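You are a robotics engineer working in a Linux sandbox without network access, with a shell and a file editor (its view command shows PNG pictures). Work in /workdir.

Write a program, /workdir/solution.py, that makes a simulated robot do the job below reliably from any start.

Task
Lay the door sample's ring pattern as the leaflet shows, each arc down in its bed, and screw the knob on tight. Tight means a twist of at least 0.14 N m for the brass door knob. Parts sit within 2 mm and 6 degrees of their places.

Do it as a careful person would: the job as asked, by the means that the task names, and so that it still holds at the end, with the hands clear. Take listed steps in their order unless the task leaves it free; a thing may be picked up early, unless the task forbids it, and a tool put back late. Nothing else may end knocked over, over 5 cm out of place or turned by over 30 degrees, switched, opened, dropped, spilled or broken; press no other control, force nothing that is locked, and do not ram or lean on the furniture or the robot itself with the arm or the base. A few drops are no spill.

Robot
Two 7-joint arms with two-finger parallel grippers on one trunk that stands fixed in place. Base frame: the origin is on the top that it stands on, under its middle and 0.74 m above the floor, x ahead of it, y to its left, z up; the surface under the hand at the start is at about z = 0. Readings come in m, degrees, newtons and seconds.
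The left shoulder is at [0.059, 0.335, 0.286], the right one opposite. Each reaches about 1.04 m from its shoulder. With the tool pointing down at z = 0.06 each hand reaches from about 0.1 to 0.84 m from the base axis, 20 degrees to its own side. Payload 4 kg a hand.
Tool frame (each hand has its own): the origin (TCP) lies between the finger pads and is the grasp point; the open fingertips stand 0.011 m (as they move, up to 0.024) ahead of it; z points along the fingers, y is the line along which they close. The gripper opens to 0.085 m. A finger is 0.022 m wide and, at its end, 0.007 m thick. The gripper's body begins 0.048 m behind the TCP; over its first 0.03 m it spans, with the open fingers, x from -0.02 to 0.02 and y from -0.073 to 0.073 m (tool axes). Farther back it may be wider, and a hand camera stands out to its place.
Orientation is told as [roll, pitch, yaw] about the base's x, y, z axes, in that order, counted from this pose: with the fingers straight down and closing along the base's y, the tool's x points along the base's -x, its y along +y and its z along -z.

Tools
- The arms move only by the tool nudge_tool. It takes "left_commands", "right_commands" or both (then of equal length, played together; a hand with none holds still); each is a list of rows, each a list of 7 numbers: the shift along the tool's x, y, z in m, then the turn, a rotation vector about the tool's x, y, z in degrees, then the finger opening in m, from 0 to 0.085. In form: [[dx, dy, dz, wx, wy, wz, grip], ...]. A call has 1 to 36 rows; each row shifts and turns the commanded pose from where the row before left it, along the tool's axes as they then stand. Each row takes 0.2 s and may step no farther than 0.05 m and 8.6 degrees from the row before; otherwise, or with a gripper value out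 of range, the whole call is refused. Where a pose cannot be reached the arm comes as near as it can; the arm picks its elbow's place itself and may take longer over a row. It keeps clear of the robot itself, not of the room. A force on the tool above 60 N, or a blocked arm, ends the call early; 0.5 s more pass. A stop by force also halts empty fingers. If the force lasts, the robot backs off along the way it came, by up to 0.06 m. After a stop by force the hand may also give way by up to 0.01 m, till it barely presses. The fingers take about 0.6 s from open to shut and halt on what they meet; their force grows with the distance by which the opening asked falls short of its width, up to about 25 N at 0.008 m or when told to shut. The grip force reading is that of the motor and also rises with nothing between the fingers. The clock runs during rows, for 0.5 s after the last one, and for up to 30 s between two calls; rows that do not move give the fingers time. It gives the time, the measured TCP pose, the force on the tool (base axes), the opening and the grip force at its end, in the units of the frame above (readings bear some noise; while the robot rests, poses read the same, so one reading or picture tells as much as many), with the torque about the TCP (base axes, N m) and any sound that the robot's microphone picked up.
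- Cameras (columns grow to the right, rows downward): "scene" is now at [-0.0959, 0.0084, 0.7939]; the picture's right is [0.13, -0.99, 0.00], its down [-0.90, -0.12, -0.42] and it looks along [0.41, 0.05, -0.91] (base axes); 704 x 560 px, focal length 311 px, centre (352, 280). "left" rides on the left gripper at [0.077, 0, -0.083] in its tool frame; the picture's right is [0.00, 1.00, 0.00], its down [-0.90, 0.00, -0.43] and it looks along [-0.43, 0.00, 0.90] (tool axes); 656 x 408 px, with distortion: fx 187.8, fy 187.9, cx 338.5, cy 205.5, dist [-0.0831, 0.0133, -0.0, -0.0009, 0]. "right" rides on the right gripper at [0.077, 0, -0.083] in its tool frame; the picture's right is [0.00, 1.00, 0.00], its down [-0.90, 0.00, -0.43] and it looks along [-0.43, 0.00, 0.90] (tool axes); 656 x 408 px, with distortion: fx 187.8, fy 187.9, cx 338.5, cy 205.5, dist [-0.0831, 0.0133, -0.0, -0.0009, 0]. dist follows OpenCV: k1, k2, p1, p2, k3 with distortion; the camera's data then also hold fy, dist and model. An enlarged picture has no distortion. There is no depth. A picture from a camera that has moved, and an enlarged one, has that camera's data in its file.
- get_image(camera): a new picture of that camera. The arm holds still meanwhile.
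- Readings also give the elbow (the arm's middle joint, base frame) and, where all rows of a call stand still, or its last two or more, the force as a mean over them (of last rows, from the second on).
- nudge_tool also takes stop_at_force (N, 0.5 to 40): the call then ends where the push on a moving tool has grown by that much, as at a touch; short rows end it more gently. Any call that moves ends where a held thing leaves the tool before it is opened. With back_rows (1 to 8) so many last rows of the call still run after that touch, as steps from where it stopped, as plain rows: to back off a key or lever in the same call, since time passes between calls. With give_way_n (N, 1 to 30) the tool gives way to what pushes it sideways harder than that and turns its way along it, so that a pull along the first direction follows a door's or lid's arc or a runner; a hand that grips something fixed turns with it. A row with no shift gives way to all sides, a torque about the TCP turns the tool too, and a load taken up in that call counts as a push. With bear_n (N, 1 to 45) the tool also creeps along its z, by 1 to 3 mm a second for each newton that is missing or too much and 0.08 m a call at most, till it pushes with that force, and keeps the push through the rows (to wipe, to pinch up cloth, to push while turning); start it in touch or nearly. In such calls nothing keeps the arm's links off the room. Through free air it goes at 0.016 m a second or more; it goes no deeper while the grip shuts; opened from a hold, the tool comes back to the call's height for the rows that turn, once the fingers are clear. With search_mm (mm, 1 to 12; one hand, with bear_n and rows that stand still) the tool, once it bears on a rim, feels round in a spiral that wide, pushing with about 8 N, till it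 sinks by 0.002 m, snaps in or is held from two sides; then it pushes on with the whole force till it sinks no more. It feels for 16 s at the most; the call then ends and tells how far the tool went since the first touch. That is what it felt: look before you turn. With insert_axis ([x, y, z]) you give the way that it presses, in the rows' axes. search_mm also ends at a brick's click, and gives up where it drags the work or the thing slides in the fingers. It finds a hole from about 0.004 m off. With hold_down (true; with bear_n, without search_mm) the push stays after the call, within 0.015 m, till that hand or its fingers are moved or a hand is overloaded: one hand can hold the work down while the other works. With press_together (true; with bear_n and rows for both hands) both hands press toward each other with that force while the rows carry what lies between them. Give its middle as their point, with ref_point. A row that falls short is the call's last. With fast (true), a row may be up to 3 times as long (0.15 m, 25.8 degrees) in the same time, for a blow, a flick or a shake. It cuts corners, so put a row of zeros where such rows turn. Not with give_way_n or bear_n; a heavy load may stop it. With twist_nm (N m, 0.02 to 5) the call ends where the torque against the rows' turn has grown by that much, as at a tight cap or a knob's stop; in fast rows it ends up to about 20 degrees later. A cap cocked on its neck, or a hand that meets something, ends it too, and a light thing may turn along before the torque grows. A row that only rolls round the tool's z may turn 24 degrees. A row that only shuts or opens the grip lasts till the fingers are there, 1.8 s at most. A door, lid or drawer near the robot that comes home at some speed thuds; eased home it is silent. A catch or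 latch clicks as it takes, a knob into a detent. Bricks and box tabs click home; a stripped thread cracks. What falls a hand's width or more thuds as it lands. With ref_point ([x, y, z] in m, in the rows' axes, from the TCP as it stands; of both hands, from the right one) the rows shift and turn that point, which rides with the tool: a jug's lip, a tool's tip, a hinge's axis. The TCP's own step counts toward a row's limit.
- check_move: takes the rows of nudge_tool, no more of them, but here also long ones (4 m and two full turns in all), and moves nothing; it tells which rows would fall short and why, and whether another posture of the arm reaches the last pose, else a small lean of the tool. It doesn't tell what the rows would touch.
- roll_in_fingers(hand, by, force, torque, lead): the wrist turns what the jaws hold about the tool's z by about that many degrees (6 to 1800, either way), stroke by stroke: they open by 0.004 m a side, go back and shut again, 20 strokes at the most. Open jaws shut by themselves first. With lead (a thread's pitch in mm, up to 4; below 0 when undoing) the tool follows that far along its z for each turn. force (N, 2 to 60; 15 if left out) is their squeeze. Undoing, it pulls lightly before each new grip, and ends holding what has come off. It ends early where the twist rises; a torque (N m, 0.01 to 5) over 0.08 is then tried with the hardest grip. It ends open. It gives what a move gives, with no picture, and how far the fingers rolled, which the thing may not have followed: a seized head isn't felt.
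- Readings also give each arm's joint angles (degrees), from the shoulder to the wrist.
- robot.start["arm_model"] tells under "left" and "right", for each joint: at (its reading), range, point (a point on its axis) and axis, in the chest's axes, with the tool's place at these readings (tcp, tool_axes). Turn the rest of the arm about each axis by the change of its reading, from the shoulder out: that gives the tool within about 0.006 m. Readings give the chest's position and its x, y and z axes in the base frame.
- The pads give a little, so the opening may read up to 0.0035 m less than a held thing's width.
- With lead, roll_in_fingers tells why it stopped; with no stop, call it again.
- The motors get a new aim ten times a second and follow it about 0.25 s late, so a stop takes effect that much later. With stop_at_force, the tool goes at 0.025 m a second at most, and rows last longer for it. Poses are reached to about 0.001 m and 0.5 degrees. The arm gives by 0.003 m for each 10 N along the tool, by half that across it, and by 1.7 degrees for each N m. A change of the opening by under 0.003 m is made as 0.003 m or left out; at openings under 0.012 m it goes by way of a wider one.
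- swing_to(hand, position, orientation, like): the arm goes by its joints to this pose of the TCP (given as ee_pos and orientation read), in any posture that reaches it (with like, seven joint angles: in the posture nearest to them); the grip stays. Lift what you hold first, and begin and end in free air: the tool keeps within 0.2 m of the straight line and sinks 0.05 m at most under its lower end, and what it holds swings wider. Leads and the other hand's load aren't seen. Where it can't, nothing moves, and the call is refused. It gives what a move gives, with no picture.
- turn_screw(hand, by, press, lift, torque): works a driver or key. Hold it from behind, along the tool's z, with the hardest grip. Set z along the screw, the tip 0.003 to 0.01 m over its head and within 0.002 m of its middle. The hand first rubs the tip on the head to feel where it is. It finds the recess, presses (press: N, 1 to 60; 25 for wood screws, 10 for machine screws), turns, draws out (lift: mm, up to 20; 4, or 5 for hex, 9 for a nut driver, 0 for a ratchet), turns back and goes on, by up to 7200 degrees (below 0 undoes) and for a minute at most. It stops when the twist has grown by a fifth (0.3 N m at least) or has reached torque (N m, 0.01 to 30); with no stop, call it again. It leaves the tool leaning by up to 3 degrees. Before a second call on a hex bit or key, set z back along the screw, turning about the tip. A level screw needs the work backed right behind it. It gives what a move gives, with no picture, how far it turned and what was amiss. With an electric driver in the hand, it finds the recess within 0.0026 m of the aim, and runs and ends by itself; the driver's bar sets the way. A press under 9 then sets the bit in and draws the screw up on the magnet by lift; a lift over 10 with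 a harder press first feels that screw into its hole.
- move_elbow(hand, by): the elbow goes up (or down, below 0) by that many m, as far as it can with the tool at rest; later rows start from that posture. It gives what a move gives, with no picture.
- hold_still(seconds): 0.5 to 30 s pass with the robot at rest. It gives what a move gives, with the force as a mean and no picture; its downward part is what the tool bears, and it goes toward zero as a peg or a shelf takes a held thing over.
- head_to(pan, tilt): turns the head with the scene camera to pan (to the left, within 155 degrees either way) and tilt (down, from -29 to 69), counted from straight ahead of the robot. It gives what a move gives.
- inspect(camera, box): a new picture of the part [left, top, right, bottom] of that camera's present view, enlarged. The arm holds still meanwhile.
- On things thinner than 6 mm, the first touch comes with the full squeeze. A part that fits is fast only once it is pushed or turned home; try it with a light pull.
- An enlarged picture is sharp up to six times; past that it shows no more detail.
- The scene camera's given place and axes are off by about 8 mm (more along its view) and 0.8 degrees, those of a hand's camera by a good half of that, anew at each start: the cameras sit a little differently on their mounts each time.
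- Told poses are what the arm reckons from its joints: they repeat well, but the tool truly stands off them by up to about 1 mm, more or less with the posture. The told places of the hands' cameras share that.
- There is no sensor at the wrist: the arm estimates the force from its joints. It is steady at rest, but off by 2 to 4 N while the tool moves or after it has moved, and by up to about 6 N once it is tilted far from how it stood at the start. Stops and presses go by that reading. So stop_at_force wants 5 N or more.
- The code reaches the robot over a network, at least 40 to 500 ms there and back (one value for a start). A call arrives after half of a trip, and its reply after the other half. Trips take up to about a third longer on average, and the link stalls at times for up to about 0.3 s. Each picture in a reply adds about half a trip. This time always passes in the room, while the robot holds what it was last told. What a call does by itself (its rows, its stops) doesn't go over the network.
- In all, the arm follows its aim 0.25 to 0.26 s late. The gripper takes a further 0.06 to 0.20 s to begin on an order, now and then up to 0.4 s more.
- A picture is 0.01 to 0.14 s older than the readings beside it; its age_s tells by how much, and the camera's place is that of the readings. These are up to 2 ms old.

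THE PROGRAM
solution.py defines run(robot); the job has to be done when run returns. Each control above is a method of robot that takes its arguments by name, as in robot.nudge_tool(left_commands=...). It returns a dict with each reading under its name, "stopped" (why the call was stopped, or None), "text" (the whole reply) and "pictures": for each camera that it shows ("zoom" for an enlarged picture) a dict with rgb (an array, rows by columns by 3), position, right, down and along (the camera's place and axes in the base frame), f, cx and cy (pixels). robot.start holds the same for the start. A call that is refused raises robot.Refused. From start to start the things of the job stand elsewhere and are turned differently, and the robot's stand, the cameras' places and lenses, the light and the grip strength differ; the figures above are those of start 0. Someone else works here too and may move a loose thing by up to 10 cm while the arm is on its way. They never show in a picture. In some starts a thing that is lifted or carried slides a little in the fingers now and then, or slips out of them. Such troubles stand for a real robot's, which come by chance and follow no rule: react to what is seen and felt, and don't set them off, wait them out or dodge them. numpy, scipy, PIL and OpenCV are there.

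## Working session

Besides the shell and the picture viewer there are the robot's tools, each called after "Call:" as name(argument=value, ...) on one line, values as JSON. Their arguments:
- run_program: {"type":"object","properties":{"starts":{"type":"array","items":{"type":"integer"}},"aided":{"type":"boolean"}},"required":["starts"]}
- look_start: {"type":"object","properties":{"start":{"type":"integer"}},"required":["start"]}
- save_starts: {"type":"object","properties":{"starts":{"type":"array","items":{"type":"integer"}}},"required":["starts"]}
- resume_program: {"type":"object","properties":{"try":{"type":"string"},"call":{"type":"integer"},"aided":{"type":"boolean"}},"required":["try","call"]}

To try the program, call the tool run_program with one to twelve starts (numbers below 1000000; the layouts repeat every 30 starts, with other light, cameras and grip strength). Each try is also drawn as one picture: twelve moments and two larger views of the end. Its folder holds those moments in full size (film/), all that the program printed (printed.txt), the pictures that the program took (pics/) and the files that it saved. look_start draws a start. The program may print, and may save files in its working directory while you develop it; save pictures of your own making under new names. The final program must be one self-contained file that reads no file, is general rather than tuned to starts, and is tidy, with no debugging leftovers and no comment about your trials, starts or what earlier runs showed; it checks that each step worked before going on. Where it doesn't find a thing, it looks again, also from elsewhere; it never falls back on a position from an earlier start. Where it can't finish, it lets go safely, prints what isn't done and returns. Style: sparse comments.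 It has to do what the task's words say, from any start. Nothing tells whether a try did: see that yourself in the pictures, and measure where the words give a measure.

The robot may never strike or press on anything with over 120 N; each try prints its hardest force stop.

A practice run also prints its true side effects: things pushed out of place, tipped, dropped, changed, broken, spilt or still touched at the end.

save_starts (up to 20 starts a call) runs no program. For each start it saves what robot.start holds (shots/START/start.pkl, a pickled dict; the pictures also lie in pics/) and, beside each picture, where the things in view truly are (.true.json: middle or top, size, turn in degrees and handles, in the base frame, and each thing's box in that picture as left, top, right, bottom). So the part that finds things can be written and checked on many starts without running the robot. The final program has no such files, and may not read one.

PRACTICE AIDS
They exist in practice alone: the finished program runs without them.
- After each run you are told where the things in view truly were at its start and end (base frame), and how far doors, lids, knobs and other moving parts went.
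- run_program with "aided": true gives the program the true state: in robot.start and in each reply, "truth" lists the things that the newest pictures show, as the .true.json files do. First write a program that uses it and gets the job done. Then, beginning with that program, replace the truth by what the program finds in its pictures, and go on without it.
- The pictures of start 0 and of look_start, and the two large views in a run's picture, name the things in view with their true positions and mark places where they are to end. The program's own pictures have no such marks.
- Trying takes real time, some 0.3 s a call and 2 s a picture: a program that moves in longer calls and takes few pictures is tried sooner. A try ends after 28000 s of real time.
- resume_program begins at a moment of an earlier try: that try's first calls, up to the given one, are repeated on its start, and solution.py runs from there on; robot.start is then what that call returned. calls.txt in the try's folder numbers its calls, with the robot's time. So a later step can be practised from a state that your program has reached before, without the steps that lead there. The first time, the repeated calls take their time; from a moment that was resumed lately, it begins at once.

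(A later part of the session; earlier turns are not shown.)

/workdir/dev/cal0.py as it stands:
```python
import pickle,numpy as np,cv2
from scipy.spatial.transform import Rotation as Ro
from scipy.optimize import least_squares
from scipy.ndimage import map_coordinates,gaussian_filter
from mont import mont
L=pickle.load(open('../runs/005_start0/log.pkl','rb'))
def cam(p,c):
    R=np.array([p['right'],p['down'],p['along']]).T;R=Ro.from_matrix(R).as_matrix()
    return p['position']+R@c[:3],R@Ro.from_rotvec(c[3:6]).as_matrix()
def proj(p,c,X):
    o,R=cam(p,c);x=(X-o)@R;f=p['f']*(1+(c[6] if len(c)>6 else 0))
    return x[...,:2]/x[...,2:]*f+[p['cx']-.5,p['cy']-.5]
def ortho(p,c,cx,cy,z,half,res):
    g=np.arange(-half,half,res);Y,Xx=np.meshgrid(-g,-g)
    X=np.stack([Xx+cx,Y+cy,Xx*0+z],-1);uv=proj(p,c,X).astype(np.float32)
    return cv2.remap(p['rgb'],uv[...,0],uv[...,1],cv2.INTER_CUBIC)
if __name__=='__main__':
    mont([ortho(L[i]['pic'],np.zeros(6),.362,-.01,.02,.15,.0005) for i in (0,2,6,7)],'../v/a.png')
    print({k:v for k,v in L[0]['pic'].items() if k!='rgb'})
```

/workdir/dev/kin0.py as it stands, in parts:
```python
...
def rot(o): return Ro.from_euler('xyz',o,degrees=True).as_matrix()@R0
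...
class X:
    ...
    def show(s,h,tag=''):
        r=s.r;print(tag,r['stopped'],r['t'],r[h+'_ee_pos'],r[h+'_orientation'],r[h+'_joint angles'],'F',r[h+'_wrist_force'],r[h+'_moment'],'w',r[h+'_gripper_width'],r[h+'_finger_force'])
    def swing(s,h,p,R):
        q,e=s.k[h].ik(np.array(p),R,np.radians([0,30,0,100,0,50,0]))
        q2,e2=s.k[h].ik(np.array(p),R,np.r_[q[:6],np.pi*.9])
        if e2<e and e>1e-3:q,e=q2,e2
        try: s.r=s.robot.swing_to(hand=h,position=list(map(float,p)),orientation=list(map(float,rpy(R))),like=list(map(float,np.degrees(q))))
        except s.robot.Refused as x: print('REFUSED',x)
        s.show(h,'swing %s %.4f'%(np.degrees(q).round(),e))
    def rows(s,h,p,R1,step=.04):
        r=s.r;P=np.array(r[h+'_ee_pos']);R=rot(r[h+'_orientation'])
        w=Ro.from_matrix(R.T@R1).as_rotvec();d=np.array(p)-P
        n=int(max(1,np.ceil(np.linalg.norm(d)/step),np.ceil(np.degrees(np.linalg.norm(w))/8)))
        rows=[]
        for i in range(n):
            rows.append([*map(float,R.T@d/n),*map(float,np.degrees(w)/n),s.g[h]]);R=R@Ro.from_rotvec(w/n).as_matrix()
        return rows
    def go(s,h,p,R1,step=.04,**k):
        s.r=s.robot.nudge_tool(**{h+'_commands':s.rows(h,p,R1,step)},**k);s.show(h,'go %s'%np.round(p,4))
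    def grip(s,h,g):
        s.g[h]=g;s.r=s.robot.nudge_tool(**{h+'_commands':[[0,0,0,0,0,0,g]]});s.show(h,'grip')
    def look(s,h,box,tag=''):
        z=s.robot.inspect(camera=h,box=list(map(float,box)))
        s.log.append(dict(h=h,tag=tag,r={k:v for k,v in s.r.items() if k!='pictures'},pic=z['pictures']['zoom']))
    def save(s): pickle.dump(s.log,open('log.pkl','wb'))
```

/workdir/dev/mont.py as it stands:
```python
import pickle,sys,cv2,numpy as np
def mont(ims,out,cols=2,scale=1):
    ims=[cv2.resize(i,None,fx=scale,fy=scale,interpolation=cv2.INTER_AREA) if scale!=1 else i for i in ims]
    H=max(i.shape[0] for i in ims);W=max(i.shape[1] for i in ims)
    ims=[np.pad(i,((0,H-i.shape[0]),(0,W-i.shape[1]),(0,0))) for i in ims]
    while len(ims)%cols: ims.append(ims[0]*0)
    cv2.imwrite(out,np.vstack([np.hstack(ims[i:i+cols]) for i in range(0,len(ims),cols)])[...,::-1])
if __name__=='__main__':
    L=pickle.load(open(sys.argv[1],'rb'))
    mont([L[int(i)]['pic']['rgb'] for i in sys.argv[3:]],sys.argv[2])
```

View /workdir/v/a.png

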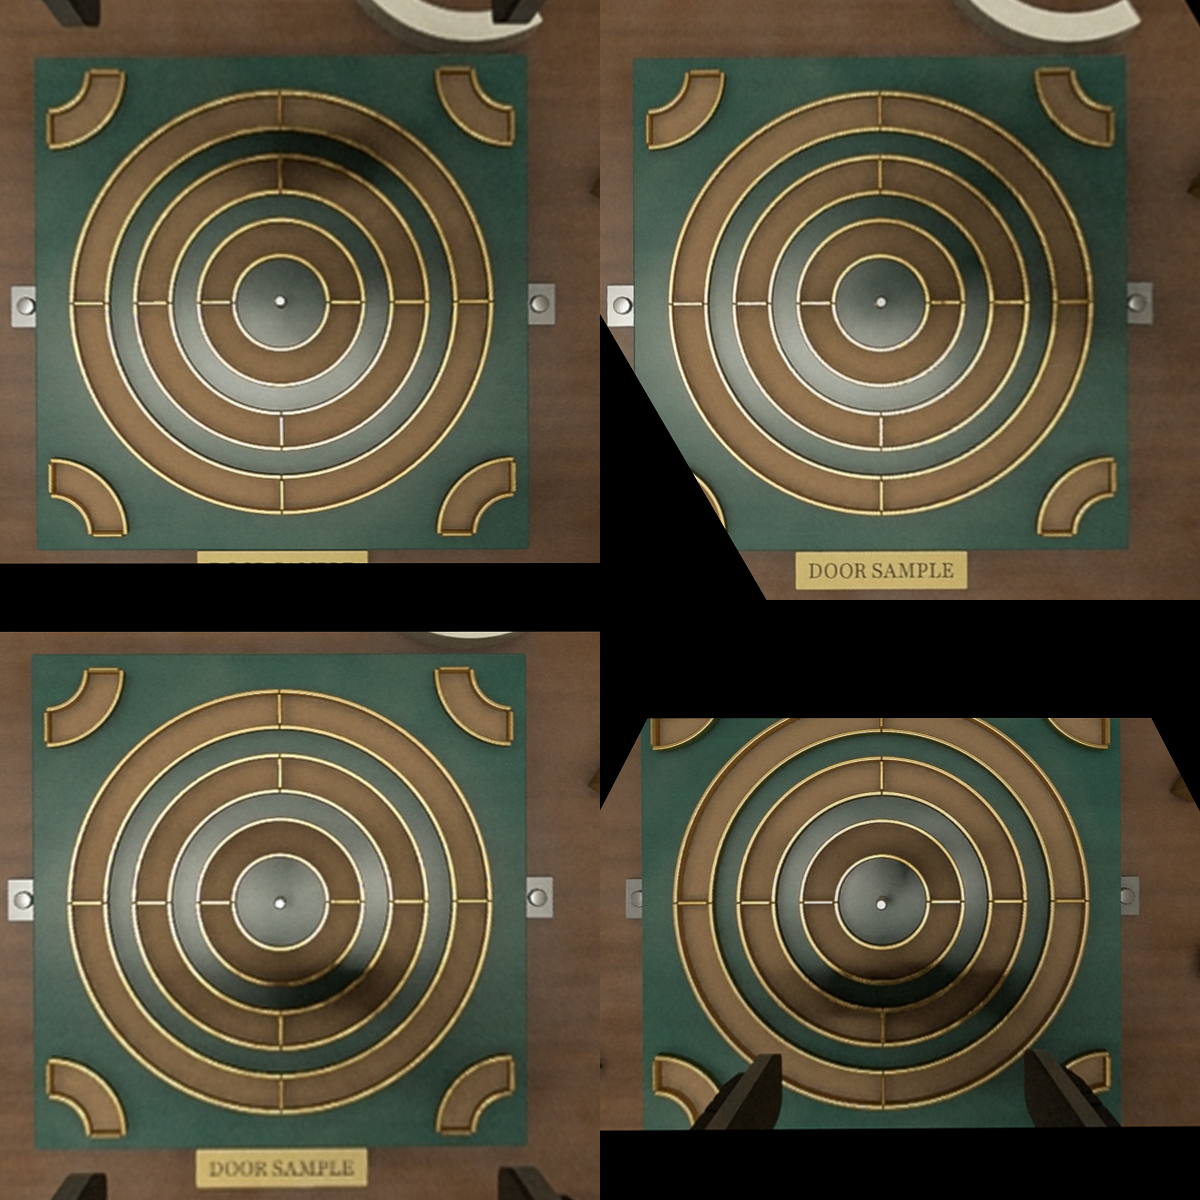

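```bash
cd /workdir/dev; cat > cal1.py <<'E'
from cal0 import *
def model(g):
    # g: 6 radii, corner centre, corner r in, r out, end offset, ...
    P=[];N=[];I=[]
    for k in range(6):
        a=np.linspace(0,2*np.pi,int(40+30*k),endpoint=False)+.03
        u=np.c_[np.cos(a),np.sin(a)];P.append(u*g[k]);N.append(u);I+= [k]*len(a)
    for k in range(3):
        for a in ([1,3] if k==0 else range(4)):
            u=np.array([np.cos(a*np.pi/2),np.sin(a*np.pi/2)]);r=np.linspace(g[2*k]+.004,g[2*k+1]-.004,8)
            P.append(r[:,None]*u);N.append(np.tile([-u[1],u[0]],(8,1)));I+=[6]*8
    for q in range(4):
        b=np.pi/4+q*np.pi/2;c=g[6]*np.sqrt(2)*np.array([np.cos(b),np.sin(b)])
        for r in g[7:9]:
            a=b+np.pi+np.radians(np.linspace(-33,33,10));u=np.c_[np.cos(a),np.sin(a)];P.append(c+r*u);N.append(u);I+=[7]*10
        for s in(-1,1):
            a=b+np.pi+s*g[9];u=np.array([np.cos(a),np.sin(a)]);n=s*np.array([-u[1],u[0]]);r=np.linspace(g[7]+.004,g[8]-.004,6)
            P.append(c+r[:,None]*u+n*g[10]);N.append(np.tile(n,(6,1)));I+=[8]*6
    return np.vstack(P),np.vstack(N),np.array(I)
def world(d,P):
    c,s=np.cos(d[3]),np.sin(d[3]);return np.c_[P@np.array([[c,s],[-s,c]])+d[:2],np.full(len(P),d[2])]
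x=np.r_[.3615,-.0,.016,0.0, np.zeros(7), .0241,.0426,.0565,.075,.0895,.108,.119,.021,.0395,np.radians(45),0]
V=[L[i]['pic'] for i in range(10)]
G=[gaussian_filter(p['rgb'].astype(float)[...,:2].sum(2),.6) for p in V]
G=[np.log(g+20) for g in G]
for it,rng in enumerate([.006,.004,.002,.0012,.0008,.0008]):
    P,N,I=model(x[11:]);obs=[]
    for p,g in zip(V,G):
        t=np.arange(-rng-.002,rng+.002+1e-9,.0001)
        X=world(x[:4],(P[:,None]+t[None,:,None]*N[:,None]).reshape(-1,2));uv=proj(p,x[4:11],X).reshape(len(P),len(t),2)
        pr=map_coordinates(g,[uv[...,1],uv[...,0]],order=1,cval=np.nan)
        w=11
        d=np.gradient(pr,axis=1);sc=d[:,20-w:-20-w]-d[:,20+w:len(t)-20+w]
        ok=np.isfinite(sc).all(1);sc=np.nan_to_num(sc);j=sc.argmax(1);ok&=(j>0)&(j<sc.shape[1]-1)&(sc.max(1)>.05)
        k=np.arange(len(P));pt=uv[k,j+20]
        T=proj(p,x[4:11],world(x[:4],P+.0005*N[:,::-1]*[1,-1]))-proj(p,x[4:11],world(x[:4],P));n=T[:,::-1]*[1,-1];n/=np.linalg.norm(n,axis=1)[:,None]
        obs.append((ok,pt,n))
    def res(y,split=False):
        P,N,I=model(y[11:]);X=world(y[:4],P)
        r=[((proj(p,y[4:11],X)-pt)*n).sum(1)[ok] for p,(ok,pt,n) in zip(V,obs)]
        return r if split else np.concatenate(r+[[y[10]*1e5]])
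    s=least_squares(res,x,loss='cauchy',f_scale=.5,x_scale=1e-3);x=s.x
    print(it,[round(np.median(np.abs(r)),2) for r in res(x,True)],len(s.fun))
print('door',x[:4]);print('cam mm',x[4:7]*1e3,np.degrees(x[7:10]),x[10]);print('geo',(x[11:20]*1e3).round(2),np.degrees(x[20]),x[21]*1e3)
np.save('cal1.npy',x)
# per view free pose
for i,(p,(ok,pt,n)) in enumerate(zip(V,obs)):
    P,N,I=model(x[11:])
    f=lambda d:((proj(p,x[4:11],world(d,P))-pt)*n).sum(1)[ok]
    s=least_squares(f,x[:4],loss='cauchy',f_scale=.5,x_scale=1e-3);print(i,((s.x-x[:4])*[1e3,1e3,1e3,57.3]).round(2),np.median(np.abs(s.fun)).round(2))
ims=[]
for i in (1,6):
    im=cv2.resize(V[i]['rgb'],None,fx=2,fy=2,interpolation=cv2.INTER_CUBIC)
    for u in proj(V[i],x[4:11],world(x[:4],P)): cv2.circle(im,tuple(((u*2+.5)*16).astype(int)),16,(255,0,0),-1,cv2.LINE_AA,4)
    ims.append(im)
mont(ims[:1],'../v/a.png',1)
E
python3 cal1.py
```

```text
0 [np.float64(0.22), np.float64(0.22), np.float64(0.14), np.float64(0.3), np.float64(0.19), np.float64(0.19), np.float64(0.19), np.float64(0.26), np.float64(0.2), np.float64(0.23)] 8032
1 [np.float64(0.23), np.float64(0.2), np.float64(0.15), np.float64(0.28), np.float64(0.2), np.float64(0.18), np.float64(0.19), np.float64(0.25), np.float64(0.21), np.float64(0.24)] 8097
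2 [np.float64(0.23), np.float64(0.21), np.float64(0.14), np.float64(0.28), np.float64(0.19), np.float64(0.21), np.float64(0.2), np.float64(0.25), np.float64(0.2), np.float64(0.24)] 8152
3 [np.float64(0.23), np.float64(0.22), np.float64(0.14), np.float64(0.29), np.float64(0.19), np.float64(0.21), np.float64(0.19), np.float64(0.26), np.float64(0.2), np.float64(0.24)] 8171
4 [np.float64(0.23), np.float64(0.22), np.float64(0.14), np.float64(0.28), np.float64(0.19), np.float64(0.21), np.float64(0.19), np.float64(0.26), np.float64(0.2), np.float64(0.24)] 8140
5 [np.float64(0.22), np.float64(0.22), np.float64(0.14), np.float64(0.29), np.float64(0.19), np.float64(0.22), np.float64(0.19), np.float64(0.25), np.float64(0.2), np.float64(0.24)] 8139
door [ 0.36184937  0.00037494  0.02786421 -0.10360189]
cam mm [  1.11147191   6.26459782 -14.85404956] [-0.08836575 -2.36489161  5.72764811] -0.003125619414232065
geo [ 24.38  42.79  57.42  75.91  90.45 109.06 120.39  20.34  39.02] 44.817603755750795 -0.09531871456553657
0 [ 0.26  0.08 -0.16 -0.05] 0.14
1 [-0.09 -0.01  0.02  0.03] 0.18
2 [0.   0.08 0.02 0.01] 0.15
3 [-0.16 -0.08 -0.04 -0.03] 0.2
4 [ 0.21 -0.02 -0.03  0.03] 0.13
5 [-0.07  0.01 -0.08  0.02] 0.2
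6 [0.22 0.1  0.08 0.04] 0.13
7 [-0.05 -0.16  0.03 -0.02] 0.17
8 [ 0.16  0.2  -0.07 -0.03] 0.13
9 [-0.11  0.02  0.11  0.  ] 0.19
```

View /workdir/v/a.png

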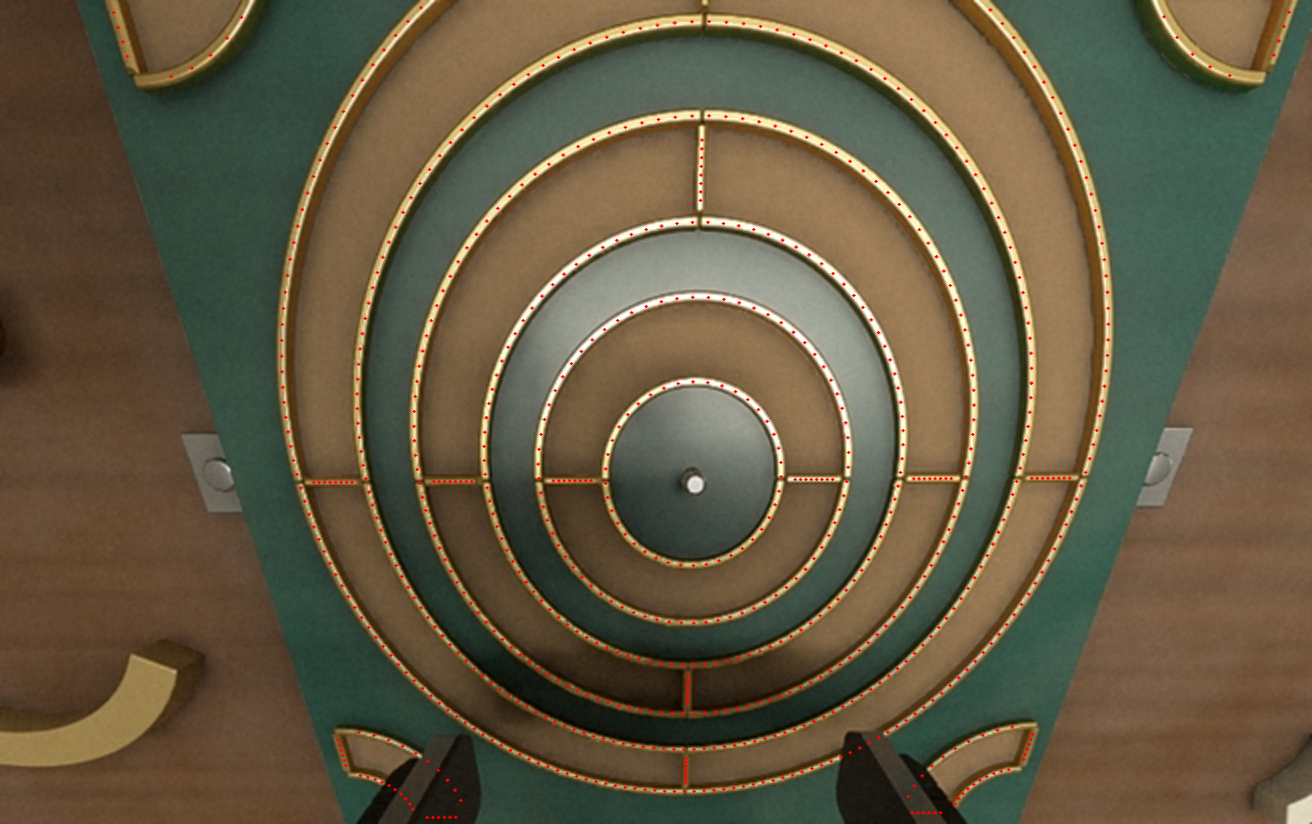

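```bash
cd /workdir/dev; cat > room.py <<'E'
import pickle,numpy as np,cv2
from mont import mont
def proj(p,X):
    R=np.array([p['right'],p['down'],p['along']]).T;x=(X-p['position'])@R
    return x[...,:2]/np.maximum(x[...,2:],1e-3)*p['f']+[p['cx']-.5,p['cy']-.5]
ims=[]
for s in (5,2):
    p=pickle.load(open(f'../shots/{s}/start.pkl','rb'))['pictures']['scene']
    for z in (0,-.74):
        Y,X=np.meshgrid(np.arange(1.2,-1.4,-.004),np.arange(1.4,-.8,-.004))
        uv=proj(p,np.stack([X,Y,X*0+z],-1)).astype(np.float32)
        im=cv2.remap(p['rgb'],uv[...,0],uv[...,1],cv2.INTER_CUBIC)
        for v in np.arange(-1.2,1.3,.2):
            j=int(round((1.2-v)/.004));im[::4,min(j,649)]=255;cv2.putText(im,'%.1f'%v,(j,10),0,.35,(255,255,0))
            i=int(round((1.4-v)/.004))
            if i<im.shape[0]: im[i,::4]=255;cv2.putText(im,'%.1f'%v,(0,i),0,.35,(255,255,0))
        ims.append(im)
mont(ims,'../v/a.png')
for s in range(20):
    p=pickle.load(open(f'../shots/{s}/start.pkl','rb'))['pictures']['scene'];print(s,list(p),p['position'])
E
python3 room.py | cut -c1-150 | head -8
```

```text
0 ['position', 'right', 'down', 'along', 'f', 'cx', 'cy', 'age_s', 'rgb'] [-0.0959  0.0084  0.7939]
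1 ['position', 'right', 'down', 'along', 'f', 'cx', 'cy', 'age_s', 'rgb'] [-0.0954  0.0024  0.7939]
2 ['position', 'right', 'down', 'along', 'f', 'cx', 'cy', 'age_s', 'rgb'] [-0.0925 -0.0239  0.8   ]
3 ['position', 'right', 'down', 'along', 'f', 'cx', 'cy', 'age_s', 'rgb'] [-9.000e-02  6.000e-04  7.986e-01]
4 ['position', 'right', 'down', 'along', 'f', 'cx', 'cy', 'age_s', 'rgb'] [-0.0927  0.0125  0.7971]
5 ['position', 'right', 'down', 'along', 'f', 'cx', 'cy', 'age_s', 'rgb'] [-0.0984  0.012   0.7925]
6 ['position', 'right', 'down', 'along', 'f', 'cx', 'cy', 'age_s', 'rgb'] [-9.070e-02  7.000e-04  7.979e-01]
7 ['position', 'right', 'down', 'along', 'f', 'cx', 'cy', 'age_s', 'rgb'] [-0.0912  0.0123  0.7985]
```

View /workdir/v/a.png

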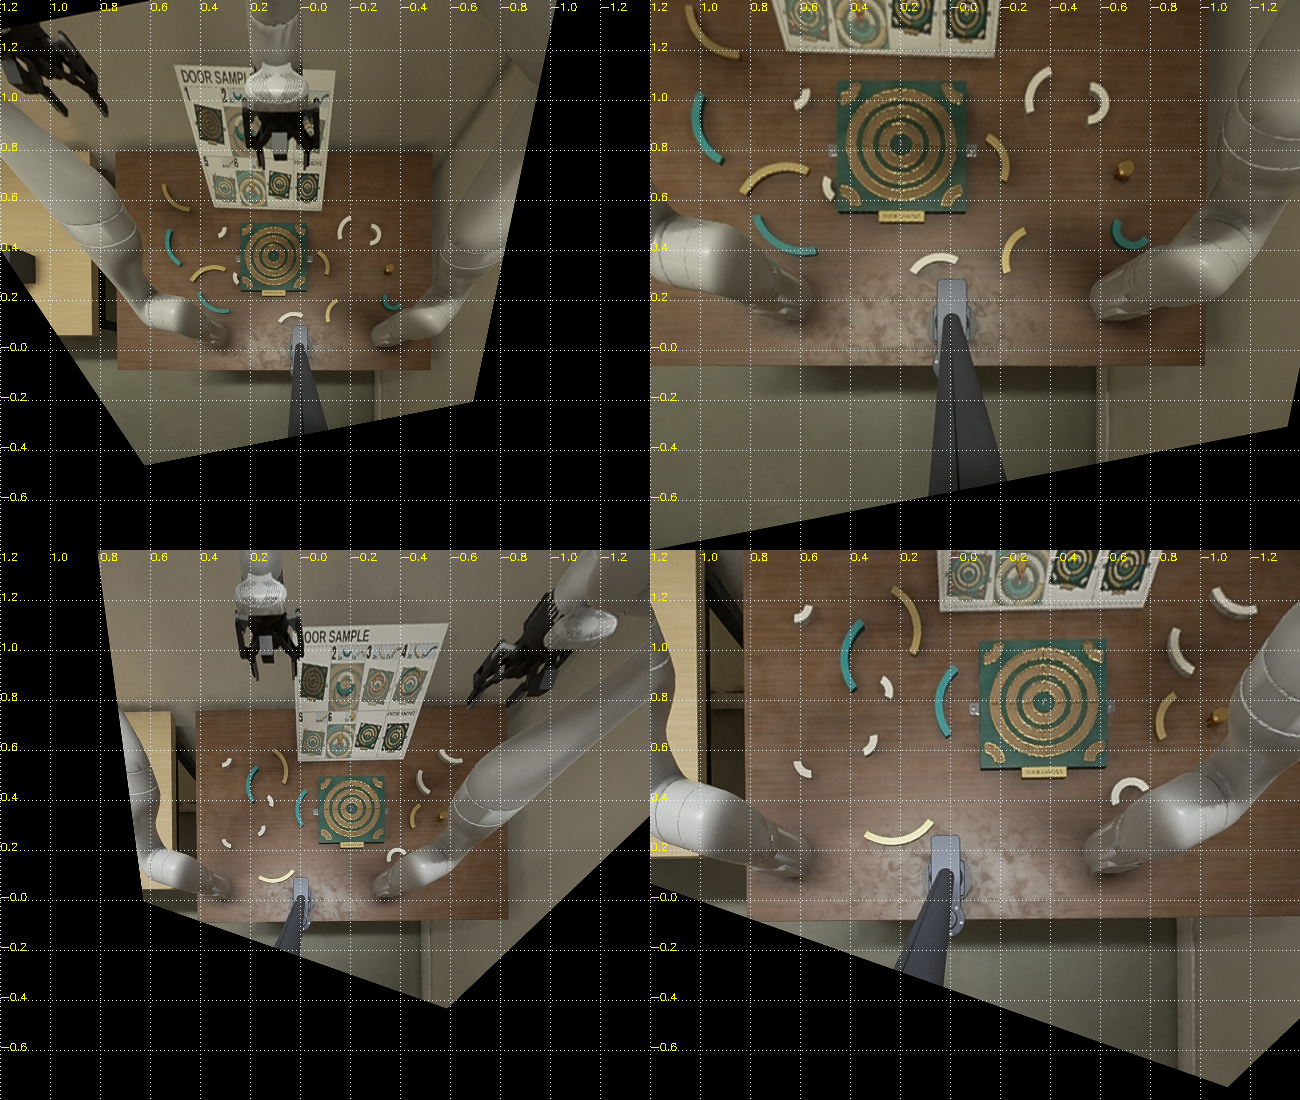

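```bash
cd /workdir/dev; cat > e4.py <<'E'
def pitched(yaw,p): return rot([0,0,yaw])@Ro.from_euler('y',p,degrees=True).as_matrix()
def run(robot):
    x=X(robot)
    x.swing('left',[0.4,0.35,0.25],rot([0,0,-60]))
    C=np.array([.362,0,0.015])
    for dx,dy,hh,yaw,pit in ((0.055,-.08,.14,0,0),(.055,.08,.14,0,0),(-.03,0,.14,0,0),(0,0,.12,0,-20),(0.1,0,.12,0,20),(0,-.1,.12,-90,20),(0,0,.12,-90,-20)):
        x.swing('right',C+[dx,dy,hh],pitched(yaw,pit))
        x.look('right',[140,10,536,256],'door')
    # knob from the side
    for yaw in (-90,):
        R=pitched(yaw,-45);x.swing('right',np.array([.319,-.202,.02])-R@np.array([0.01,0,0.085]),R)
        x.look('right',[338-55,205-55,338+55,205+15],'knob')
    # side views of the right hand
    x.swing('right',[.33,-.08,.15],rot([0,0,0]))
    R=pitched(-90,-65);x.swing('left',[.33,.22,.10],R)
    x.look('left',[200,60,476,230],'hand')
    x.grip('right',.025);x.look('left',[200,60,476,230],'hand')
    x.swing('right',[.33,-.08,.15],rot([0,0,-90]));x.look('left',[200,60,476,230],'hand')
    x.look('right',[140,100,536,356],'fingers')
    x.grip('right',.085);x.look('left',[200,60,476,230],'hand')
    x.swing('left',[.3,.25,.15],pitched(-140,-50));x.look('left',[150,0,526,240],'mast')
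    x.swing('left',[0.4,0.35,0.25],rot([0,0,-60]))
    # touches
    x.grip('right',.015)
    for p in ([.36,-.28],[.362+.113,-.05]):
        x.swing('right',[*p,.07],rot([0,0,-90]))
        x.go('right',[*p,.05],rot([0,0,-90]))
        x.go('right',[*p,.015 if p[1]<-.2 else .03],rot([0,0,-90]),step=.002,stop_at_force=6)
        x.r=robot.hold_still(seconds=1);x.show('right','still')
        x.go('right',[*p,.08],rot([0,0,-90]))
    # drift of the elbow
    x.swing('right',[.36,-.1,.12],rot([0,0,0]))
    for yaw in (-100,-200,-280,-200,-100,0): x.go('right',[.36,-.1,.12],rot([0,0,yaw]))
    x.go('right',[.4,-.4,.12],rot([0,0,-100]))
    x.go('right',[.2,-.55,.12],rot([0,0,-200]))
    x.go('right',[.4,-.4,.12],rot([0,0,-100]))
    x.go('right',[.36,0,.12],rot([0,0,-180]))
    x.save()
E
cat kin0.py e4.py > ../solution.py
```

```text
(no output)
```

Call:
run_program(starts=[0], aided=true)

```text
start 0: the program ran to its end; ended at 140 s after 52 calls; force stops 0; side effects: none; picture: runs/006_start0/film.png
truly, at the start (base frame, m): cream inner arc middle [0.208, -0.43, 0.007], turned -31.0 degrees; teal inner arc middle [0.325, -0.379, 0.007], turned 160.0 degrees; gold middle arc middle [0.439, -0.443, 0.007], turned -167.0 degrees; cream middle arc middle [0.199, -0.273, 0.007], turned 76.0 degrees; gold middle arc middle [0.442, -0.219, 0.007], turned -72.0 degrees; cream middle arc middle [0.516, -0.089, 0.007], turned 77.0 degrees; teal outer arc middle [0.268, 0.242, 0.007], turned -89.0 degrees; gold outer arc middle [0.06, 0.17, 0.007], turned -87.0 degrees; teal outer arc middle [0.593, 0.408, 0.007], turned 47.0 degrees; gold outer arc middle [0.344, 0.267, 0.007], turned -103.0 degrees; cream corner arc middle [0.397, 0.403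, 0.007], turned 127.0 degrees; cream corner arc middle [0.122, 0.041, 0.007], turned -89.0 degrees; cream corner arc middle [0.475, 0.251, 0.007], turned -21.0 degrees; cream corner arc middle [0.158, 0.514, 0.007], turned -31.0 degrees; brass door knob middle [0.319, -0.202, 0.019], turned -48.0 degrees; door sample leaflet middle [0.659, 0.027, 0.133], turned -91.0 degrees
truly, at the end (base frame, m): cream inner arc middle [0.208, -0.43, 0.007], turned -31.0 degrees; teal inner arc middle [0.325, -0.379, 0.007], turned 160.0 degrees; gold middle arc middle [0.439, -0.443, 0.007], turned -167.0 degrees; cream middle arc middle [0.199, -0.273, 0.007], turned 76.0 degrees; gold middle arc middle [0.442, -0.219, 0.007], turned -72.0 degrees; cream middle arc middle [0.516, -0.089, 0.007], turned 77.0 degrees; teal outer arc middle [0.268, 0.242, 0.007], turned -89.0 degrees; gold outer arc middle [0.06, 0.17, 0.007], turned -87.0 degrees; teal outer arc middle [0.593, 0.408, 0.007], turned 47.0 degrees; gold outer arc middle [0.344, 0.267, 0.007], turned -103.0 degrees; cream corner arc middle [0.397, 0.403, 0.007], turned 127.0 degrees; cream corner arc middle [0.122, 0.041, 0.007], turned -89.0 degrees; cream corner arc middle [0.475, 0.251, 0.007], turned -21.0 degrees; cream corner arc middle [0.158, 0.514, 0.007], turned -31.0 degrees; brass door knob middle [0.319, -0.202, 0.019], turned -48.0 degrees; door sample leaflet middle [0.659, 0.027, 0.133], turned -91.0 degrees
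e commanded pose now lies on the row's line, as far along as the tool got 98.1 [0.4756, -0.0505, 0.0449] [0.1, -0.1, -90.0] [33.5, 43.9, -0.5, 94.4, 0.7, 41.7, 55.6] F [-0.3, -1.3, 1.6] [0.01, -0.2, -0.04] w 0.0144 0.0
still None 100.0 [0.4755, -0.0503, 0.0451] [0.1, 0.0, -90.0] [33.5, 43.9, -0.6, 94.4, 0.7, 41.7, 55.6] F [-0.7, -1.2, 1.7] [0.02, -0.19, -0.04] w 0.0144 0.0
go [ 0.475 -0.05   0.08 ] None 101.1 [0.4746, -0.0495, 0.0804] [0.1, 0.1, -89.9] [33.3, 40.3, -0.9, 93.3, 0.9, 46.2, 55.4] F [-1.0, -0.5, 2.3] [0.15, -0.02, -0.05] w 0.0148 0.1
swing [ 37.  24.   0. 115.  -0.  40. 143.] 0.0000 None 106.5 [0.3595, -0.0999, 0.1199] [0.2, -0.2, 0.0] [35.9, 24.3, -1.9, 115.5, 1.2, 39.9, 141.5] F [1.5, 0.4, 2.5] [0.05, 0.17, 0.07] w 0.0148 0.0
go [ 0.36 -0.1   0.12] None 110.0 [0.3602, -0.0995, 0.1203] [-0.2, -0.1, -99.9] [55.9, 25.6, 25.1, 115.6, -15.9, 42.3, 59.0] F [-2.0, -1.8, 2.1] [0.39, -0.26, 0.07] w 0.0148 0.1
go [ 0.36 -0.1   0.12] None 113.5 [0.3605, -0.0999, 0.12] [-0.1, 0.0, 159.7] [74.0, 31.5, 52.0, 116.4, -33.7, 48.1, -22.8] F [-0.2, 0.0, 2.4] [0.08, 0.04, -0.02] w 0.0148 0.0
go [ 0.36 -0.1   0.12] None 116.4 [0.3597, -0.0998, 0.1201] [-0.3, 0.2, 80.2] [84.9, 42.1, 73.1, 116.9, -48.1, 59.1, -87.4] F [-1.2, -0.2, 2.2] [0.06, -0.12, 0.05] w 0.0148 0.1
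go [ 0.36 -0.1   0.12] None 119.3 [0.3598, -0.0993, 0.1198] [0.1, -0.5, 160.0] [74.2, 32.0, 52.6, 116.1, -34.2, 49.0, -22.0] F [1.1, -0.3, 0.7] [0.03, 0.12, 0.16] w 0.0148 0.0
go [ 0.36 -0.1   0.12] None 122.8 [0.3602, -0.101, 0.1196] [0.1, 0.0, -99.9] [55.5, 25.4, 24.5, 116.0, -15.3, 41.6, 58.5] F [-2.5, 0.2, 2.2] [-0.08, -0.42, 0.11] w 0.0148 0.1
go [ 0.36 -0.1   0.12] None 126.5 [0.36, -0.0997, 0.1204] [0.2, -0.1, 0.0] [35.1, 24.4, -2.8, 115.2, 1.7, 40.2, 141.0] F [0.7, -0.1, 2.3] [0.04, 0.16, 0.0] w 0.0148 0.1
go [ 0.4  -0.4   0.12] None 130.0 [0.3986, -0.4006, 0.1204] [0.1, -0.3, -100.2] [9.4, 22.3, 27.4, 121.7, -15.6, 39.2, 108.2] F [0.3, 0.0, 1.6] [0.16, 0.19, 0.12] w 0.0148 0.1
go [ 0.2  -0.55  0.12] None 133.5 [0.2003, -0.5497, 0.1209] [-0.3, 0.1, 160.0] [-9.9, 18.8, 60.1, 136.3, -27.8, 37.5, 71.4] F [0.7, 0.5, 1.5] [0.15, 0.09, 0.13] w 0.0148 0.1
go [ 0.4  -0.4   0.12] None 137.0 [0.4003, -0.3994, 0.118] [-0.5, -0.1, -99.8] [8.3, 23.0, 26.0, 120.9, -15.3, 39.7, 108.0] F [-1.4, -0.6, 2.3] [0.14, -0.34, -0.03] w 0.0148 0.0
go [0.36 0.   0.12] None 140.2 [0.3609, -0.0, 0.1187] [0.2, -0.1, 179.7] [78.7, 38.1, 48.1, 103.3, -34.2, 54.5, -16.2] F [-1.2, -2.4, 1.0] [0.37, -0.05, 0.07] w 0.0148 0.2
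```

```bash
cd /workdir; head -30 runs/006_start0/printed.txt | tail -22| cut -c1-420; python3 dev/mont.py runs/006_start0/log.pkl v/a.png 7 8 9 10 11 13
```

```text
swing [ 57.  47.   0. 101.  24.  74.  18.] 0.0000 None 42.7 [0.3183, -0.1493, 0.0874] [-0.2, -44.9, -90.0] [56.4, 47.1, -0.7, 100.6, 23.9, 73.7, 17.4] F [-0.3, 0.7, 0.6] [0.0, -0.15, 0.07] w 0.0853 0.0
swing [ 43.  20.   0. 115.   0.  45. 137.] 0.0000 None 50.3 [0.3296, -0.0801, 0.1503] [0.0, -0.1, 0.2] [39.8, 20.2, -3.6, 114.7, 1.8, 45.2, 135.6] F [0.1, -1.3, 1.4] [0.21, 0.02, -0.06] w 0.0853 0.1
swing [-32.  52.   0. 130. -58.  64.   2.] 0.0000 None 57.4 [0.3301, 0.2202, 0.1] [-0.3, -65.0, -89.9] [-32.3, 52.0, 0.1, 130.1, -58.3, 63.9, 1.9] F [-2.4, 0.2, -2.7] [-0.61, -0.16, 0.35] w 0.0853 0.1
grip None 59.7 [0.3296, -0.0801, 0.1501] [0.0, -0.1, 0.1] [39.9, 20.2, -3.6, 114.7, 1.9, 45.1, 135.6] F [0.1, -1.2, 1.5] [0.21, 0.01, -0.06] w 0.0244 0.1
swing [ 43.  20.   0. 115.   0.  45.  47.] 0.0001 None 65.9 [0.3305, -0.08, 0.15] [0.0, 0.0, -90.0] [42.0, 20.1, -0.7, 114.6, 0.4, 45.2, 47.0] F [-0.4, -0.2, 1.0] [0.04, -0.01, -0.02] w 0.0244 0.0
grip None 68.8 [0.3305, -0.08, 0.1499] [0.0, 0.0, -90.0] [42.0, 20.2, -0.7, 114.6, 0.4, 45.2, 47.1] F [-0.4, -0.2, 1.0] [0.05, -0.01, -0.02] w 0.0853 0.1
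swing [-10.  38.   0. 110. -23.  79. -16.] 0.0000 None 72.3 [0.3001, 0.2498, 0.1499] [0.2, -50.0, -140.3] [-10.2, 38.5, -0.4, 109.6, -22.9, 78.7, -15.7] F [0.7, -1.5, -3.4] [-0.3, -0.01, -0.28] w 0.0853 0.0
swing [  -4.    8.    0.  109.   -0.   63. -116.] 0.0000 None 79.1 [0.3999, 0.3495, 0.2496] [0.1, -0.2, -60.2] [-0.2, 8.0, 4.0, 109.1, -0.8, 62.7, -115.3] F [-0.2, 0.0, -1.5] [-0.19, -0.02, -0.14] w 0.0853 0.0
grip None 80.8 [0.3304, -0.08, 0.1499] [0.0, 0.0, -90.0] [42.0, 20.2, -0.7, 114.6, 0.4, 45.2, 47.0] F [-0.4, -0.2, 1.0] [0.05, -0.01, 0.0] w 0.0148 0.0
swing [  9.  25.   0. 131.   0.  24.  81.] 0.0000 None 83.6 [0.3594, -0.2801, 0.0702] [0.0, 0.0, -90.0] [8.2, 24.9, -1.2, 131.3, 1.2, 23.7, 79.6] F [-1.0, 0.1, 2.4] [0.09, 0.06, 0.08] w 0.0148 0.1
go [ 0.36 -0.28  0.05] None 84.7 [0.3606, -0.2794, 0.0497] [0.0, 0.0, -90.0] [8.5, 28.5, -1.0, 132.1, 1.5, 19.5, 79.1] F [-0.3, -1.4, 3.1] [0.24, -0.06, 0.09] w 0.0148 0.1
go [ 0.36  -0.28   0.015] stopped in row 16 (right hand): the force on the tool changed by as much as was asked; the commanded pose now lies on the row's line, as far along as the tool got 88.9 [0.361, -0.2794, 0.0242] [0.0, 0.0, -90.0] [8.7, 33.0, -0.9, 133.0, 2.0, 14.0, 78.7] F [-2.0, -0.6, 3.7] [0.06, -0.26, 0.11] w 0.0148 0.2
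still None 90.8 [0.3609, -0.2795, 0.0242] [0.0, 0.0, -90.0] [8.7, 33.0, -0.9, 133.0, 2.0, 14.0, 78.7] F [-2.0, -0.6, 3.2] [0.06, -0.26, 0.12] w 0.0148 0.1
go [ 0.36 -0.28  0.08] None 92.0 [0.3594, -0.2806, 0.0804] [0.1, 0.0, -90.0] [7.5, 23.2, -2.2, 130.9, 2.0, 25.8, 78.8] F [-0.6, -2.4, 1.4] [0.34, -0.09, -0.13] w 0.0148 0.1
swing [34. 41.  0. 94.  0. 45. 56.] 0.0000 None 94.8 [0.4747, -0.0494, 0.0693] [0.0, -0.1, -89.9] [33.8, 41.5, -0.4, 93.4, 0.5, 45.2, 55.7] F [-0.6, -0.1, 2.9] [0.15, -0.29, 0.08] w 0.0148 0.1
go [ 0.475 -0.05   0.05 ] None 95.9 [0.4757, -0.051, 0.051] [0.0, 0.0, -90.0] [33.4, 43.3, -0.5, 94.2, 0.6, 42.5, 55.8] F [-1.6, -0.8, 0.9] [0.2, -0.21, 0.19] w 0.0148 0.1
go [ 0.475 -0.05   0.03 ] stopped in row 6 (right hand): the force on the tool changed by as much as was asked; the commanded pose now lies on the row's line, as far along as the tool got 98.1 [0.4756, -0.0505, 0.0449] [0.1, -0.1, -90.0] [33.5, 43.9, -0.5, 94.4, 0.7, 41.7, 55.6] F [-0.3, -1.3, 1.6] [0.01, -0.2, -0.04] w 0.0144 0.0
still None 100.0 [0.4755, -0.0503, 0.0451] [0.1, 0.0, -90.0] [33.5, 43.9, -0.6, 94.4, 0.7, 41.7, 55.6] F [-0.7, -1.2, 1.7] [0.02, -0.19, -0.04] w 0.0144 0.0
go [ 0.475 -0.05   0.08 ] None 101.1 [0.4746, -0.0495, 0.0804] [0.1, 0.1, -89.9] [33.3, 40.3, -0.9, 93.3, 0.9, 46.2, 55.4] F [-1.0, -0.5, 2.3] [0.15, -0.02, -0.05] w 0.0148 0.1
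swing [ 37.  24.   0. 115.  -0.  40. 143.] 0.0000 None 106.5 [0.3595, -0.0999, 0.1199] [0.2, -0.2, 0.0] [35.9, 24.3, -1.9, 115.5, 1.2, 39.9, 141.5] F [1.5, 0.4, 2.5] [0.05, 0.17, 0.07] w 0.0148 0.0
go [ 0.36 -0.1   0.12] None 110.0 [0.3602, -0.0995, 0.1203] [-0.2, -0.1, -99.9] [55.9, 25.6, 25.1, 115.6, -15.9, 42.3, 59.0] F [-2.0, -1.8, 2.1] [0.39, -0.26, 0.07] w 0.0148 0.1
go [ 0.36 -0.1   0.12] None 113.5 [0.3605, -0.0999, 0.12] [-0.1, 0.0, 159.7] [74.0, 31.5, 52.0, 116.4, -33.7, 48.1, -22.8] F [-0.2, 0.0, 2.4] [0.08, 0.04, -0.02] w 0.0148 0.0
```

View /workdir/v/a.png

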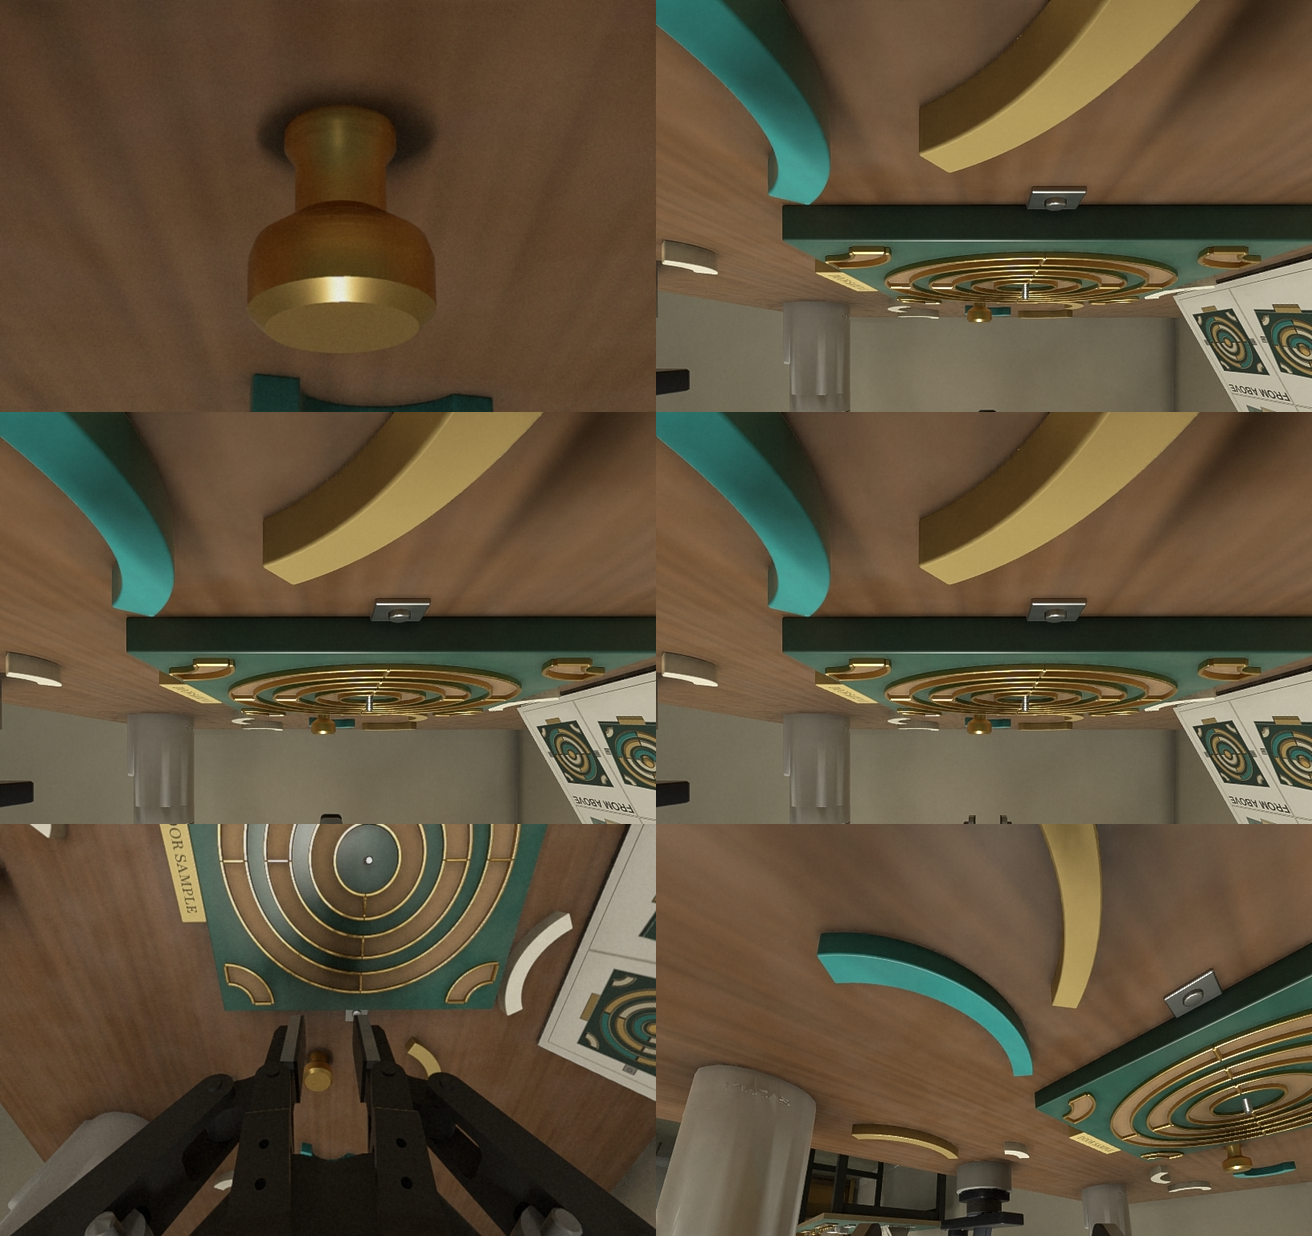

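```bash
cd /workdir/dev; sed -e "s#^V=\[L.*#V=[L[i]['pic'] for i in range(10)]+[l['pic'] for l in pickle.load(open('../runs/006_start0/log.pkl','rb'))[:7]]#" -e "s#^x=np.r_.*#x=np.r_[.3618,.0,.024,0.005, np.zeros(7), .02425,.04275,.05725,.07575,.09025,.10875,.12,.02025,.03875,np.radians(45),0]#" -e "s#enumerate(\[.006,#enumerate([.008,.006,#" cal1.py > cal2.py; python3 cal2.py | tail -21 | cut -c1-200
```

```text
6 [np.float64(0.18), np.float64(0.24), np.float64(0.15), np.float64(0.28), np.float64(0.16), np.float64(0.24), np.float64(0.29), np.float64(0.23), np.float64(0.21), np.float64(0.26), np.float64(0.16),
door [3.60823712e-01 2.39771345e-04 2.10150154e-02 1.56536226e-03]
cam mm [-1.13215294  3.4162606  -8.58994124] [-0.02285124  0.1907255   0.27065439] -0.0021467464333390497
geo [ 24.32  42.76  57.34  75.84  90.36 108.94 120.38  20.48  39.1 ] 44.928508821823726 -0.21645879222425826
0 [ 0.17 -0.01 -0.15 -0.05] 0.15
1 [-0.17 -0.03 -0.01  0.04] 0.18
2 [-0.05  0.1   0.04  0.01] 0.15
3 [-0.17 -0.03 -0.06 -0.03] 0.19
4 [0.16 0.03 0.   0.04] 0.13
5 [-0.12  0.04 -0.08  0.02] 0.18
6 [0.38 0.14 0.11 0.03] 0.13
7 [-0.02 -0.11  0.02  0.01] 0.19
8 [ 0.22  0.14 -0.06 -0.02] 0.14
9 [-0.15  0.    0.07  0.01] 0.22
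10 [-0.01  0.01 -0.02 -0.01] 0.15
11 [-0.02  0.18  0.16 -0.03] 0.16
12 [ 0.11 -0.02  0.32  0.01] 0.13
13 [-0.02 -0.04  0.19 -0.  ] 0.18
14 [ 0.    0.2  -0.23  0.01] 0.12
15 [-0.01 -0.2   0.16 -0.01] 0.12
16 [ 0.11 -0.27 -0.23 -0.01] 0.2
```

```bash
cd /workdir/dev; cat > e5.py <<'E'
def pitched(yaw,p): return rot([0,0,yaw])@Ro.from_euler('y',p,degrees=True).as_matrix()
def run(robot):
    x=X(robot)
    def row(*rows,**k):
        x.r=robot.nudge_tool(right_commands=[list(r)+[x.g['right']] for r in rows],**k);x.show('right','row %s'%(rows[0],))
    x.swing('left',[.33,.25,.2],pitched(-90,-65))
    x.swing('right',[.33,-.08,.10],rot([0,0,0]))
    x.grip('left',.085);x.grip('right',.025);x.look('left',[230,150,446,290],'hand')
    x.swing('right',[.33,-.08,.10],rot([0,0,-90]));x.look('left',[230,150,446,290],'hand')
    x.swing('left',[.3,.2,.2],pitched(-145,-60));x.look('left',[230,120,446,280],'mast')
    x.swing('left',[.1,.1,.25],pitched(-100,-25));x.look('left',[200,60,476,260],'mast')
    x.swing('left',[0.3,0.45,0.33],rot([0,0,-60]))
    for i in range(3): row([0,0,0,0,0,0])
    for i in range(6): row([0.0003,0,0,0,0,0])
    for i in range(6): row([-0.0003,0,0,0,0,0])
    for i in range(4): row([0,0.0005,0,0,0,0])
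    for i in range(4): row([0,0,0,0,0,0.2])
    row([0,0,0.01,0,0,0]);row([0,0,-0.01,0,0,0]);row([0,0,0.01,0,0,0]);row([0,0,-0.01,0,0,0])
    # teal inner arc
    c=np.array([.325,-.379]);x.grip('right',.03)
    R=rot([0,0,-20]);p=c+.012*np.array([np.cos(np.radians(70)),np.sin(np.radians(70))])
    x.swing('right',[*p,.09],R);x.look('right',[200,60,476,300],'pre')
    x.save()
E
cat kin0.py e5.py > ../solution.py
```

```text
(no output)
```

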